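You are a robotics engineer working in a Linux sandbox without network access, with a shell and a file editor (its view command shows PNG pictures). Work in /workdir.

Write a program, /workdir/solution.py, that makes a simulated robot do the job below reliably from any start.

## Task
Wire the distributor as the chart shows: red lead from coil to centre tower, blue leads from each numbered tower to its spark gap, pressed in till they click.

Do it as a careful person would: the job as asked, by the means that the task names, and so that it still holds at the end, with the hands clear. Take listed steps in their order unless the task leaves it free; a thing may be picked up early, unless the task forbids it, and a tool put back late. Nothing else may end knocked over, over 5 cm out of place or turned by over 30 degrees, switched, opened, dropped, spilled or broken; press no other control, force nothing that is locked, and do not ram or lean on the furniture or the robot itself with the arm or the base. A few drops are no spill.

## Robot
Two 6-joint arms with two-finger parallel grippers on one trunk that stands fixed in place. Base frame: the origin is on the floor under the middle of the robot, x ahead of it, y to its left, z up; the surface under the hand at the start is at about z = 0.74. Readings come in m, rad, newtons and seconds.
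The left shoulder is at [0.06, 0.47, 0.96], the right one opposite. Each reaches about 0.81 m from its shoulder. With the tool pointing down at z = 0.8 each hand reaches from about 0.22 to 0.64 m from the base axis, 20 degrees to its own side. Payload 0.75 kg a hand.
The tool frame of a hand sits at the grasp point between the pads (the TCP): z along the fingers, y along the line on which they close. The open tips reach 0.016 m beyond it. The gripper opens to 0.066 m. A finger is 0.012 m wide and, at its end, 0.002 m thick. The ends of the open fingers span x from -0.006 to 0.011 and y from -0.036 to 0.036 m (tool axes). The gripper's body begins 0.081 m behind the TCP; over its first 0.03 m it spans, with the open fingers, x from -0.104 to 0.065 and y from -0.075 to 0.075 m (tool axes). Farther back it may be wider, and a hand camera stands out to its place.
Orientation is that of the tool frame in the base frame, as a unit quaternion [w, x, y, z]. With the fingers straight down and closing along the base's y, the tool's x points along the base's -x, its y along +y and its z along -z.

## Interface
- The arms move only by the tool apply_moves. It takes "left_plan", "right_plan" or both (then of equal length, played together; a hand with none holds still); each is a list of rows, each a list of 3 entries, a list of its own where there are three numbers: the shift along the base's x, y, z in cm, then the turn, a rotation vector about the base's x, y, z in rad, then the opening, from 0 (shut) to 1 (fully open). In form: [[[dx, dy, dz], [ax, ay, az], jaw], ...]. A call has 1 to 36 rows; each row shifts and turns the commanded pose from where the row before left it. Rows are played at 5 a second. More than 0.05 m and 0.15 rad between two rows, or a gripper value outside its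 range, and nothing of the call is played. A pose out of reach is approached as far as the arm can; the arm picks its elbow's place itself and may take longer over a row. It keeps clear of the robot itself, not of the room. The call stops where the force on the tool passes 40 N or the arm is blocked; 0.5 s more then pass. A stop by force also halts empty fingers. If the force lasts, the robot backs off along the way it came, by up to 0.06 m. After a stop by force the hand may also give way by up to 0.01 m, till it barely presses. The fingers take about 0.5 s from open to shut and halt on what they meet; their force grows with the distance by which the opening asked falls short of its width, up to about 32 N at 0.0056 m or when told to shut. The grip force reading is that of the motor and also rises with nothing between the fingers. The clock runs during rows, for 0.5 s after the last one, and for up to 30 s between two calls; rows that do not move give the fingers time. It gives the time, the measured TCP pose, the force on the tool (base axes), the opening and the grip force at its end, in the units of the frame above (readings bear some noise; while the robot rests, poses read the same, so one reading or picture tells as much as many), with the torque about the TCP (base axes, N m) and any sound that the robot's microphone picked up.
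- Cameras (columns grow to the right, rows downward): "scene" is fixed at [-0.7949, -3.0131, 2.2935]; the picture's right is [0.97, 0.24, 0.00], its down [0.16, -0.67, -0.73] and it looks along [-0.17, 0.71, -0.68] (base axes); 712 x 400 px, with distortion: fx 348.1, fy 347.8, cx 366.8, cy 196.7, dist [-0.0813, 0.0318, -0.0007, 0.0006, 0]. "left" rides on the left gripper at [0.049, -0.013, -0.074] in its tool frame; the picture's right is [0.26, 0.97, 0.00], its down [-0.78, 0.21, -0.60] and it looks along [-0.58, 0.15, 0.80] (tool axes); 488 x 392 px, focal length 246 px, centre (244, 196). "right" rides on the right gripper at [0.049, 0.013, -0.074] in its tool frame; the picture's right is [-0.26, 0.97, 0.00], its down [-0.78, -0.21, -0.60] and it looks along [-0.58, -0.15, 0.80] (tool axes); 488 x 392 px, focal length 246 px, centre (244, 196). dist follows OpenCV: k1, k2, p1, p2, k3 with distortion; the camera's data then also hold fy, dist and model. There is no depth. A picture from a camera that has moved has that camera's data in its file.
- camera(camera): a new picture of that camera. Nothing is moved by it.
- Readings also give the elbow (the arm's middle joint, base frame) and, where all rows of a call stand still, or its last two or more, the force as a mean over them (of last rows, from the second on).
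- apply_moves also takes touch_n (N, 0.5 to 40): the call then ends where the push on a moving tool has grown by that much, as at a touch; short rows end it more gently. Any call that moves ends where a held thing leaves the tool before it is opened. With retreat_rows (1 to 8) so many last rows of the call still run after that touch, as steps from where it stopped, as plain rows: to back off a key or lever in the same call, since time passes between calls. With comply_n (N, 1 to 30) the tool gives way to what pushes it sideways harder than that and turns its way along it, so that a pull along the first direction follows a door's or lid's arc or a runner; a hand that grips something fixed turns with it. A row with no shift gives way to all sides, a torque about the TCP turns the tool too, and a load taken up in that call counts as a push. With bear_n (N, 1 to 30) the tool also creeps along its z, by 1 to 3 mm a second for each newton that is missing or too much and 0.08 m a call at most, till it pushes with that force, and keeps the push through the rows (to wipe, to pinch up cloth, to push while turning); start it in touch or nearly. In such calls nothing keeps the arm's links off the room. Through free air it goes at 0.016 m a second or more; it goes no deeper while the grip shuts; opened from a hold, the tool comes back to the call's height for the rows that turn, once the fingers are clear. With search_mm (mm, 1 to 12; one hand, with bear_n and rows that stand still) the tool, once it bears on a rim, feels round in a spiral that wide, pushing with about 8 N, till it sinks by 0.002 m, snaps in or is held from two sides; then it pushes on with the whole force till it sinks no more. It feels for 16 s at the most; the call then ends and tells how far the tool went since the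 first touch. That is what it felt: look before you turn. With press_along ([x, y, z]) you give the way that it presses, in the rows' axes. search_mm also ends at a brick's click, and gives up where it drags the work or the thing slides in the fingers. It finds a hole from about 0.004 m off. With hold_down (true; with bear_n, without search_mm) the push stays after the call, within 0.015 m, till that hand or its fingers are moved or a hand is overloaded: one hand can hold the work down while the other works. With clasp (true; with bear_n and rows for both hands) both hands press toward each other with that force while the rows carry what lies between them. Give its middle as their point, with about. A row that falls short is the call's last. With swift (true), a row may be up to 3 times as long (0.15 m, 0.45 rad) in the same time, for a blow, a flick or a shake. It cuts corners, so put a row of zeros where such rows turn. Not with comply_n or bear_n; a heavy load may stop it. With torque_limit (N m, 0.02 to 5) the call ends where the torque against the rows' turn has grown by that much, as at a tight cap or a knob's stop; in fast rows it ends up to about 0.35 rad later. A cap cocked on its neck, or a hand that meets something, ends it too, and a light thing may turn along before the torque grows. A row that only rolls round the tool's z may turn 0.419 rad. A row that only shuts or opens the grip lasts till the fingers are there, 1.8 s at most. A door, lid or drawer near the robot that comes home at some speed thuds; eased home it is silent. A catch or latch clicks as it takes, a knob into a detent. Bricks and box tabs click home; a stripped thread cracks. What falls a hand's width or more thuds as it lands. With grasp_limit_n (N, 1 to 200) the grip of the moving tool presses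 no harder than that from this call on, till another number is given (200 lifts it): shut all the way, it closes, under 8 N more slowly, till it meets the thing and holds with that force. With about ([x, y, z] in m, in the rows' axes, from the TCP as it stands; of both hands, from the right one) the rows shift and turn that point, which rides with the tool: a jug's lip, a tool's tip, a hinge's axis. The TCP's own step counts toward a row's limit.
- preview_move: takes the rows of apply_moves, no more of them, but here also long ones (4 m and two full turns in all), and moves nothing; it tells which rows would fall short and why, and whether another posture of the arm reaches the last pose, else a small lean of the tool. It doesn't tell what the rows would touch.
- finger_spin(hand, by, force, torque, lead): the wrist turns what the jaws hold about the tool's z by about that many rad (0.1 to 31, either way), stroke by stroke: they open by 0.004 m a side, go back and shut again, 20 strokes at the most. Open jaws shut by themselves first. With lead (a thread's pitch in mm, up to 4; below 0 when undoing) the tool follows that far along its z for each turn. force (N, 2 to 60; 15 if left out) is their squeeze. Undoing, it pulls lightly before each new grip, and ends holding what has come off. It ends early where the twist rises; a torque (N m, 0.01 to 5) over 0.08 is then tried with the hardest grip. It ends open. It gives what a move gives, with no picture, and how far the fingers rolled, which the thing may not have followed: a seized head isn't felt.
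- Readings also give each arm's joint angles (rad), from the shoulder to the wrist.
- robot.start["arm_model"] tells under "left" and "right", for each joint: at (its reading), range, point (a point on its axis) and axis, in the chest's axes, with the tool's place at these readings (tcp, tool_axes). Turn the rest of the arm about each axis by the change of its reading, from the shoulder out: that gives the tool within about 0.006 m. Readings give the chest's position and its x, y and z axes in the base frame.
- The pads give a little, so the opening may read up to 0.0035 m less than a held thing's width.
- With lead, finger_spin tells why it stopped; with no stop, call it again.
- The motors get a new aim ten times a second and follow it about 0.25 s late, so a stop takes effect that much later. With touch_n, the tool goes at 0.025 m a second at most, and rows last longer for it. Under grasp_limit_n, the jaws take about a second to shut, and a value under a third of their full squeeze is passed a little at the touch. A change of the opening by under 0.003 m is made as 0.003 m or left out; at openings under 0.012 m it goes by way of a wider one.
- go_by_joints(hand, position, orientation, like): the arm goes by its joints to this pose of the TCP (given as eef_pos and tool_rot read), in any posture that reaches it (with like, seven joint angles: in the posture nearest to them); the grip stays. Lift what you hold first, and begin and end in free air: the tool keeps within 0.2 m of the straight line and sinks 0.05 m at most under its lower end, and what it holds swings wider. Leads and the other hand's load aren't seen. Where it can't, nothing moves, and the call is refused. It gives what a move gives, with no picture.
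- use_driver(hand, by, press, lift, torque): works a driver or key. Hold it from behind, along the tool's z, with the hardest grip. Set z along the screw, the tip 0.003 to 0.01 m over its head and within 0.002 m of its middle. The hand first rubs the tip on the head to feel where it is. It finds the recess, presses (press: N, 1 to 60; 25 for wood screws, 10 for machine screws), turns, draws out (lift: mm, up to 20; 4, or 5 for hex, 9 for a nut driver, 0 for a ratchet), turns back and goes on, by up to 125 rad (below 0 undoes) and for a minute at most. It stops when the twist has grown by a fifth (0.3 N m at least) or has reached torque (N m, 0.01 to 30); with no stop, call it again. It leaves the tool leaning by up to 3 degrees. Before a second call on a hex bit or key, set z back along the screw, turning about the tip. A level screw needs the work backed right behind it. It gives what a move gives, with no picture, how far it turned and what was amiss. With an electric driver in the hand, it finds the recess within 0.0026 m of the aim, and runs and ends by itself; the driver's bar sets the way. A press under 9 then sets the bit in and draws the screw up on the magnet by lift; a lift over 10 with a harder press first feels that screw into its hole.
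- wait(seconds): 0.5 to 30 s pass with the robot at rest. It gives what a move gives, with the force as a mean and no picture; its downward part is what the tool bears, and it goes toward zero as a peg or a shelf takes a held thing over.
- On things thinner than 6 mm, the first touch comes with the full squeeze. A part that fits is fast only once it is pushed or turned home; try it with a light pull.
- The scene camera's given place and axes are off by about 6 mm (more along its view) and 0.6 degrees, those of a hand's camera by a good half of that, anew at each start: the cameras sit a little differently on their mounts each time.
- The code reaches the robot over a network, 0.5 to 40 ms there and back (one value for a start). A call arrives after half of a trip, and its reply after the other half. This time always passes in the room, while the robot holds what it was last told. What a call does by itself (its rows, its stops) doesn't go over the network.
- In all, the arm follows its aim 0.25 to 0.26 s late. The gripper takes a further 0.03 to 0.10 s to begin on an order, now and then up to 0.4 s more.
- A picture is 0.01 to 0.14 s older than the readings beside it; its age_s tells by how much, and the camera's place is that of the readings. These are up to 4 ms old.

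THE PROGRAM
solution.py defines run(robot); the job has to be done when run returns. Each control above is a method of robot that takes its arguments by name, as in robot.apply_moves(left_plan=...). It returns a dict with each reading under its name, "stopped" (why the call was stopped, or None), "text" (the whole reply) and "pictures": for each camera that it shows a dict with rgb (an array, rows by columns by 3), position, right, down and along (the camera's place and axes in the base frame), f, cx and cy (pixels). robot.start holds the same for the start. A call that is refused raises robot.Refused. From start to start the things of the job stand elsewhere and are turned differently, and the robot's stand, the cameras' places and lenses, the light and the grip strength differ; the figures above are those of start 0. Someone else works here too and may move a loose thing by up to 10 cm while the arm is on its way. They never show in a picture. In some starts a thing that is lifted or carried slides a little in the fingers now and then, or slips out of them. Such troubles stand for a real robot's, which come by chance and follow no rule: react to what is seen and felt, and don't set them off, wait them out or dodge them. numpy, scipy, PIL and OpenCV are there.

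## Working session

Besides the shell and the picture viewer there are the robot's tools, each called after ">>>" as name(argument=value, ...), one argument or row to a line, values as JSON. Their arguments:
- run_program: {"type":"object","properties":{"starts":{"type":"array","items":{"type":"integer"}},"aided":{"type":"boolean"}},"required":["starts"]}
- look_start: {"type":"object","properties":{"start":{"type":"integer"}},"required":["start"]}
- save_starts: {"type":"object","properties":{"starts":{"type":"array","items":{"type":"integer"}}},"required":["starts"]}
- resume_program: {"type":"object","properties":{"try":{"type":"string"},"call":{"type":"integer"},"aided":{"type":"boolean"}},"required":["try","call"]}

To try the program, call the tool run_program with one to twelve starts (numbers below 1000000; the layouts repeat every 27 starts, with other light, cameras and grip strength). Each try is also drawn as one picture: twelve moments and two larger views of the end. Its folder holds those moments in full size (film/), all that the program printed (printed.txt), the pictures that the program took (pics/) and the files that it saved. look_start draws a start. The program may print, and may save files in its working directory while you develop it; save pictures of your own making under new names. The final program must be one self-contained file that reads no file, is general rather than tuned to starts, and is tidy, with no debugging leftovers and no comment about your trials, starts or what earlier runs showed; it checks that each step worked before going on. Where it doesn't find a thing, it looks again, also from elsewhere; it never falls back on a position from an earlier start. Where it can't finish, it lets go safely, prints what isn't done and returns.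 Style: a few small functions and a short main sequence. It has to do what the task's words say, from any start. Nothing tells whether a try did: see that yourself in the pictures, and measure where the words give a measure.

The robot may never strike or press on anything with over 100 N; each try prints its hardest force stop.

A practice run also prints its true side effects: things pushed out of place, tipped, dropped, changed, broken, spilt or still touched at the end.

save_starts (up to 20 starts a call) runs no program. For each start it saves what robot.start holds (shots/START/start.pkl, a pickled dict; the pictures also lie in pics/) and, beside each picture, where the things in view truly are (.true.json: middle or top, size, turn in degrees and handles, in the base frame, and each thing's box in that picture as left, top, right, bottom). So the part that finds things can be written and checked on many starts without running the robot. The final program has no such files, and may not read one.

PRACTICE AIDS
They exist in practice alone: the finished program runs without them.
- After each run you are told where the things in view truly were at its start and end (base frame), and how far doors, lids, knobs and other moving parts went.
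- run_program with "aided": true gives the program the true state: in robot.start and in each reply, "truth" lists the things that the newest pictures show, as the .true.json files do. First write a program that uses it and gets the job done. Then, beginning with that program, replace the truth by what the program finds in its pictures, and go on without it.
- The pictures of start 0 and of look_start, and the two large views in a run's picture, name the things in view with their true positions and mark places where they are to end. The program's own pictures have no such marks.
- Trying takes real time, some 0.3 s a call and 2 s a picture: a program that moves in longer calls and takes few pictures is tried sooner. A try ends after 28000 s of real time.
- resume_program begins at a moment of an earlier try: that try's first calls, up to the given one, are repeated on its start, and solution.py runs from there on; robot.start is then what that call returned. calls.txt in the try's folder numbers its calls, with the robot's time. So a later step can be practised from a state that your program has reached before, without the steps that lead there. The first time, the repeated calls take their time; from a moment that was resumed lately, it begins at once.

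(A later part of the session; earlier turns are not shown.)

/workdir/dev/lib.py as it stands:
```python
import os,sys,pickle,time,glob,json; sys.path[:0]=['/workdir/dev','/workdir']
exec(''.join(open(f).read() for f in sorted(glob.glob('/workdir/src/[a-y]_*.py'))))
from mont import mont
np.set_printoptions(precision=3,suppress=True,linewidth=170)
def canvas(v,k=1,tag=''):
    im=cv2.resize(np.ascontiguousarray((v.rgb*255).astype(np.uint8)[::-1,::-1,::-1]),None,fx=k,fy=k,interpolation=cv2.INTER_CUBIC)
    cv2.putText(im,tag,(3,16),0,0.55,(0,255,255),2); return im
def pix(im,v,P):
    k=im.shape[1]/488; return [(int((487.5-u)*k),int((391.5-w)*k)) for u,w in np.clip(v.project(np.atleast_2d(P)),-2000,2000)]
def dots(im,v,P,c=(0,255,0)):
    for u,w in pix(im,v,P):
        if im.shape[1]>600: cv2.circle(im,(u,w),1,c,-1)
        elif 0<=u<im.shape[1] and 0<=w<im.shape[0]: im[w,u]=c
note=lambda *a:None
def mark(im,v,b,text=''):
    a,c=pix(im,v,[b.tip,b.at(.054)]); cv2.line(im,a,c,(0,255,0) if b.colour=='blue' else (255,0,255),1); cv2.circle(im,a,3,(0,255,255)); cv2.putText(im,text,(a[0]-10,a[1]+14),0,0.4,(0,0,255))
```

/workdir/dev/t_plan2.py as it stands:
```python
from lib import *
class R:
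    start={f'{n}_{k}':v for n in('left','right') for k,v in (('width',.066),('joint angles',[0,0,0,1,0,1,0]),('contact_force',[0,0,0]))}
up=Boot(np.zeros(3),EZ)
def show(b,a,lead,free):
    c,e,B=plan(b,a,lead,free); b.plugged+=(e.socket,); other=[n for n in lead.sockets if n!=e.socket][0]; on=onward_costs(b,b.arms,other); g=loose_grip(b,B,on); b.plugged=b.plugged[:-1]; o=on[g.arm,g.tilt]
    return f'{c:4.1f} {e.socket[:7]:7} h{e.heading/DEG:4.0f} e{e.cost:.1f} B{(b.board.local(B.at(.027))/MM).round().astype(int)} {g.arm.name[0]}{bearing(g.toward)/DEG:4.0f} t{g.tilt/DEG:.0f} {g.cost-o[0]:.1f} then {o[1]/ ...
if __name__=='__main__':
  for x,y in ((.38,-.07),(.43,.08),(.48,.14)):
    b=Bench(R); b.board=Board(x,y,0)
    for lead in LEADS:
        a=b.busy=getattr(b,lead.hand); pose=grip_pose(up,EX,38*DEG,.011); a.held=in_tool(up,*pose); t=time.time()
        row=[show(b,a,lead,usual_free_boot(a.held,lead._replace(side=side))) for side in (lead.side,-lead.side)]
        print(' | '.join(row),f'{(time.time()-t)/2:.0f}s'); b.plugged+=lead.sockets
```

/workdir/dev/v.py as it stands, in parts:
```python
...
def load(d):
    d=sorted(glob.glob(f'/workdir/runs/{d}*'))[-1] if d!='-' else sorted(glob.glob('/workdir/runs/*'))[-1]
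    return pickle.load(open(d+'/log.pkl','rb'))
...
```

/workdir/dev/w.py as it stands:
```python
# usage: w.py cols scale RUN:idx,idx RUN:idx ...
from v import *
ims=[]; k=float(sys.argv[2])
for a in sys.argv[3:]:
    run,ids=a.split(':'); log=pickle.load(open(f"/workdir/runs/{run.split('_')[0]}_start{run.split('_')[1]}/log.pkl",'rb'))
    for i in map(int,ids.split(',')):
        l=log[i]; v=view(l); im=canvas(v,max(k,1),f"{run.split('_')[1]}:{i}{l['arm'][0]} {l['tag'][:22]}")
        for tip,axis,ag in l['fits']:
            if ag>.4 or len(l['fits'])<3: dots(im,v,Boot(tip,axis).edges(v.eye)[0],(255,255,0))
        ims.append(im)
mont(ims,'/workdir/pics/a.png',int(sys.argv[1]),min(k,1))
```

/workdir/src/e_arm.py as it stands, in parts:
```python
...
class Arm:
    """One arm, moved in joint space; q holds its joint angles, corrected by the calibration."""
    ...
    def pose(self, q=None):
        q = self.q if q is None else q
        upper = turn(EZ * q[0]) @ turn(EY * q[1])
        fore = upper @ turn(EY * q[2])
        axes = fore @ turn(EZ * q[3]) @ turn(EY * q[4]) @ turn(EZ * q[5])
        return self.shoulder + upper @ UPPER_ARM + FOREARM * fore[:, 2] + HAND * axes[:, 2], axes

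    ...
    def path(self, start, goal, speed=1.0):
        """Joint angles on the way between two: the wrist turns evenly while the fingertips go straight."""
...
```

View /workdir/pics/a.png

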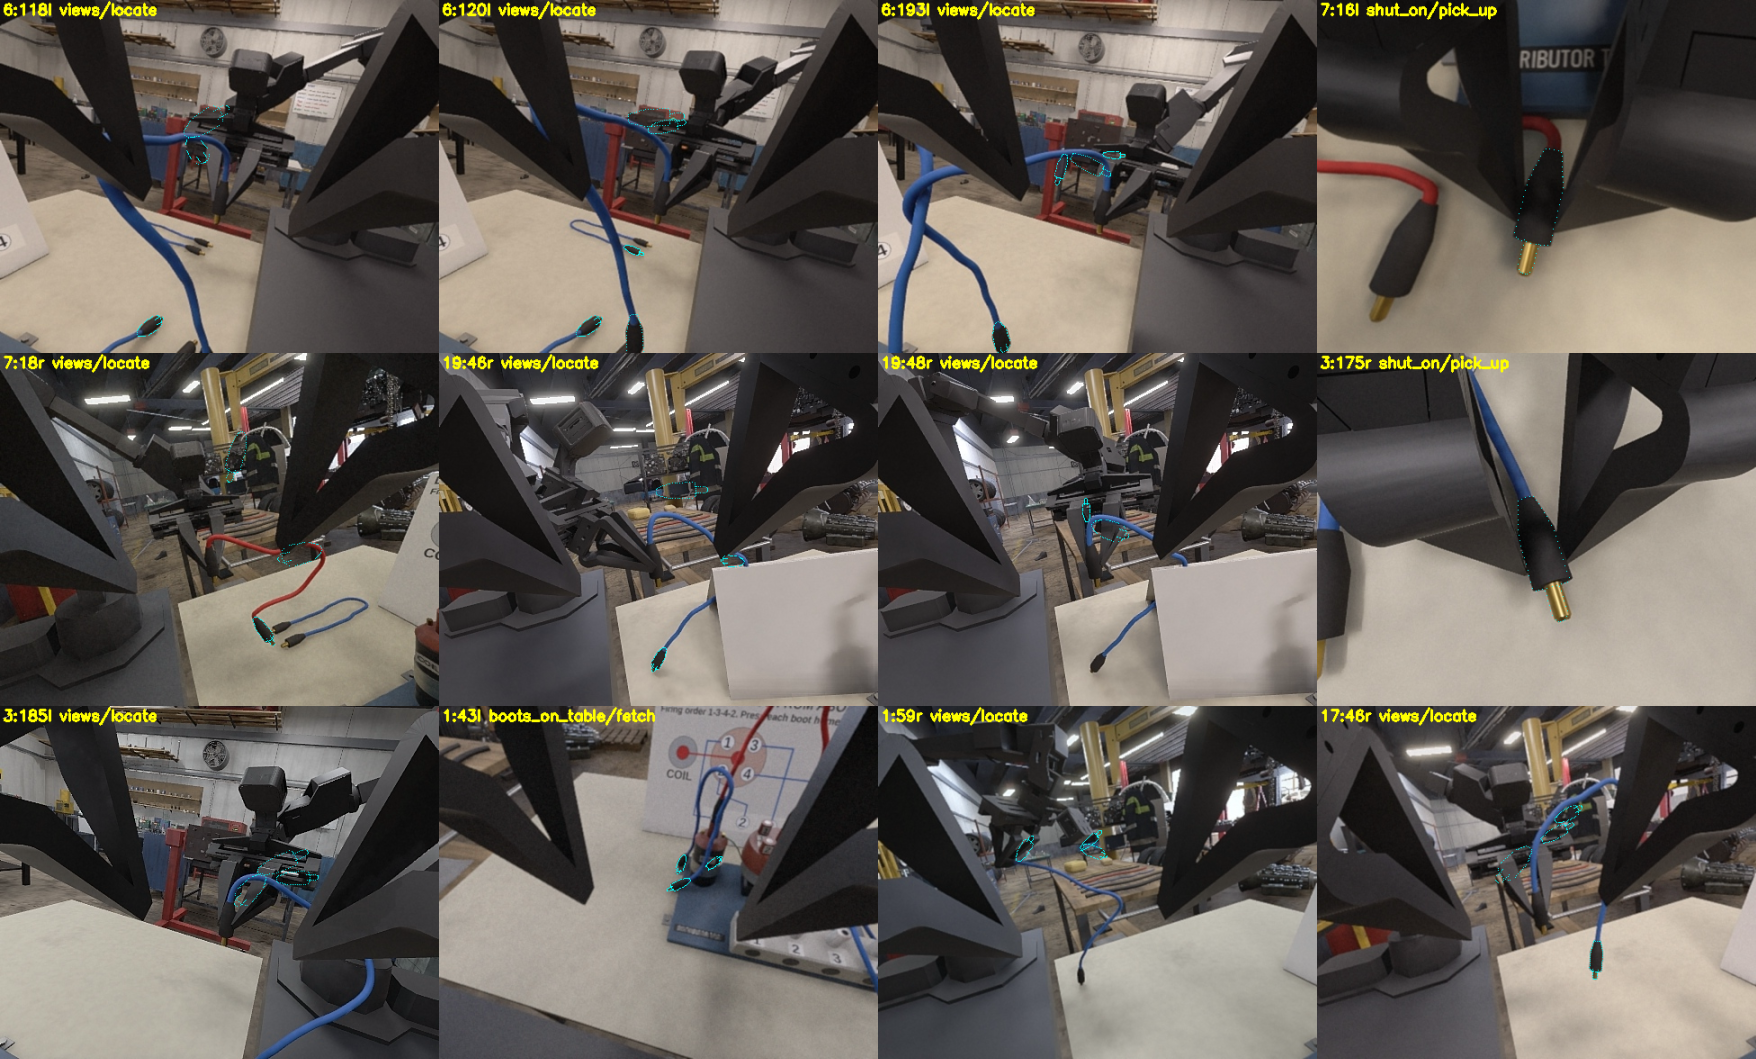

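```bash
cd /workdir && grep -E " p(12[6-9]|130) " runs/026_start13/notes.txt | cut -c1-140;  grep -E " p(13[0-4]) " runs/026_start19/notes.txt | cut -c1-140 | head -7; python - <<'EOF'
import sys; sys.path.insert(0,'dev')
from v import *
from t_plan2 import R
for run,ids in (('026_start13',range(126,131)),('026_start19',range(130,135))):
    log=load(run)
    for i in ids:
        l=log[i]; arm=Arm(R,l['arm']); arm.errors,arm.mount,arm.reading=l['errors'],l['mount'],l['reading']; p,A=arm.pose()
        print(i,l['reading'].round(2),p.round(3),'wrist',(p-.2*A[:,2]).round(3))
EOF
python dev/w.py 4 0.8 026_13:127,128,129,130 026_19:131,132,133,134
```

```text
c479 p126 seen ((1.84 0.84) (0.71 0.46) (0.90 0.69)) pairs (2.18 1.44 0.77)
c479 p126 take r [-115.  -64.   28.] [-0.12  0.19  0.97] cost 2.57 h -1 0.12 38 28
c481 p126 !! (right hand out of reach, approached as far as the arm can: row 16 (row 16: the arm would meet the robot's body; short by 0.004
c483 p126 !! (right hand out of reach, approached as far as the arm can: row 22 (row 22: joint 6 at its end (1 is at the shoulder); short by
c484 p126 !! (right hand out of reach, approached as far as the arm can: row 15 (row 15: the arm would meet the robot's body; short by 0.009
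c485 p126 !! (right hand out of reach, approached as far as the arm can: row 2 (row 2: the arm would meet the robot's body; short by 0.003 m
c487 p127 !! (right hand out of reach, approached as far as the arm can: row 1 (row 1: the arm would meet the robot's body; short by 0.003 m
c489 p127 !! (right hand out of reach, approached as far as the arm can: row 15 (row 15: the arm would meet the robot's body; short by 0.004
c490 p127 !! (right hand out of reach, approached as far as the arm can: row 21 (row 21: joint 6 at its end (1 is at the shoulder); short by
c492 p128 !! (right hand out of reach, approached as far as the arm can: row 1 (row 1: joint 6 at its end (1 is at the shoulder); short by 0
c493 p128 !! (right hand out of reach, approached as far as the arm can: row 1 (row 1: joint 6 at its end (1 is at the shoulder); short by 0
c495 p128 !! (right hand out of reach, approached as far as the arm can: row 1 (row 1: joint 6 at its end (1 is at the shoulder); short by 0
c497 p128 !! (right hand out of reach, approached as far as the arm can: row 1 (row 1: joint 6 at its end (1 is at the shoulder); short by 0
c500 p129 !! (right hand out of reach, approached as far as the arm can: row 1 (row 1: joint 6 at its end (1 is at the shoulder); short by 0
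c501 p129 !! (right hand out of reach, approached as far as the arm can: row 4 (row 4: joint 6 at its end (1 is at the shoulder); short by 0
c502 p129 !! (right hand out of reach, approached as far as the arm can: row 7 (row 7: joint 6 at its end (1 is at the shoulder); short by 0
c503 p129 !! (right hand out of reach, approached as far as the arm can: row 7 (row 7: the arm would meet the robot's body; short by 0.004 m
c504 p129 !! (right hand out of reach, approached as far as the arm can: row 26 (row 26: joint 6 at its end (1 is at the shoulder); short by
c505 p129 !! (right hand out of reach, approached as far as the arm can: row 2 (row 2: the arm would meet the robot's body; short by 0.011 m
c506 p129 !! (the right forearm leant on something, up to 6 N)
c507 p130 OOPS there is no boot between the fingers second_end/take_loose/shut_on/measure_held
c508 p130 EXC Refused('row 1 steps farther than a row can; nothing moved') (wire back_out relax command f call _answer) 54
c522 p130 seen ((1.51 0.79) (0.61 0.49)) pairs (1.05 0.84 0.79)
c522 p130 take r [-116.  -96.   29.] [-0.01  0.18  0.98] cost 3.31 h -1 0.01 38 28
c527 p131 !! (right hand out of reach, approached as far as the arm can: row 1 (row 1: the arm would meet the robot's body; short by 0.016 m
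c528 p131 !! (right hand out of reach, approached as far as the arm can: row 1 (row 1: the arm would meet the robot's body; short by 0.003 m
c529 p131 !! (right hand out of reach, approached as far as the arm can: row 1 (row 1: the arm would meet the robot's body; short by 0.004 m
c530 p131 !! (right hand out of reach, approached as far as the arm can: row 1 (row 1: the arm would meet the robot's body; short by 0.004 m
c532 p132 !! (right hand out of reach, approached as far as the arm can: row 1 (row 1: the arm would meet the robot's body; short by 0.01 m 
126 [ 0.93 -0.03  2.58  1.88  0.34 -2.28] [ 0.226 -0.166  0.871] wrist [ 0.195 -0.303  1.013]
127 [ 1.76  0.46  1.94 -1.28  0.92  2.46] [ 0.143 -0.028  0.853] wrist [ 0.002 -0.087  0.983]
128 [ 2.12  0.32  2.26 -0.64  1.54  3.06] [ 0.067 -0.273  0.876] wrist [-0.091 -0.2    0.974]
129 [ 2.12  0.27  2.28 -0.65  1.52  3.06] [ 0.07  -0.271  0.883] wrist [-0.087 -0.204  0.987]
130 [2.21 0.88 1.24 0.5  2.05 3.06] [-0.23  -0.222  0.873] wrist [-0.236 -0.037  0.95 ]
130 [ 0.52 -0.09  2.78  2.08  0.48 -2.53] [ 0.255 -0.256  0.851] wrist [ 0.2   -0.385  0.994]
131 [ 1.44  0.41  2.13 -1.03  1.    2.24] [ 0.241 -0.148  0.828] wrist [ 0.094 -0.128  0.963]
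132 [ 1.45  0.41  2.13 -1.04  1.01  2.25] [ 0.241 -0.147  0.828] wrist [ 0.093 -0.128  0.962]
133 [ 1.45  0.41  2.13 -1.04  1.01  2.25] [ 0.241 -0.147  0.828] wrist [ 0.093 -0.128  0.962]
134 [ 1.45  0.41  2.13 -1.04  1.01  2.25] [ 0.241 -0.147  0.828] wrist [ 0.093 -0.128  0.962]
```

View /workdir/pics/a.png

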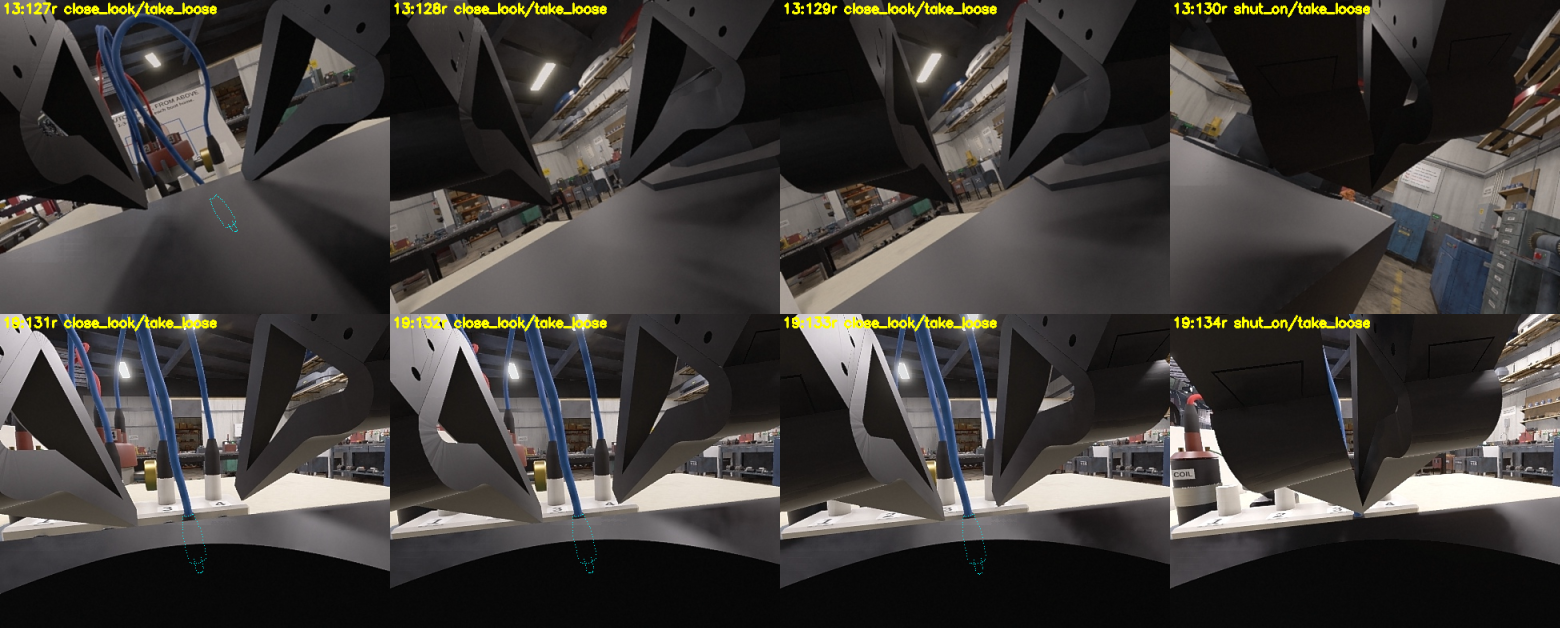

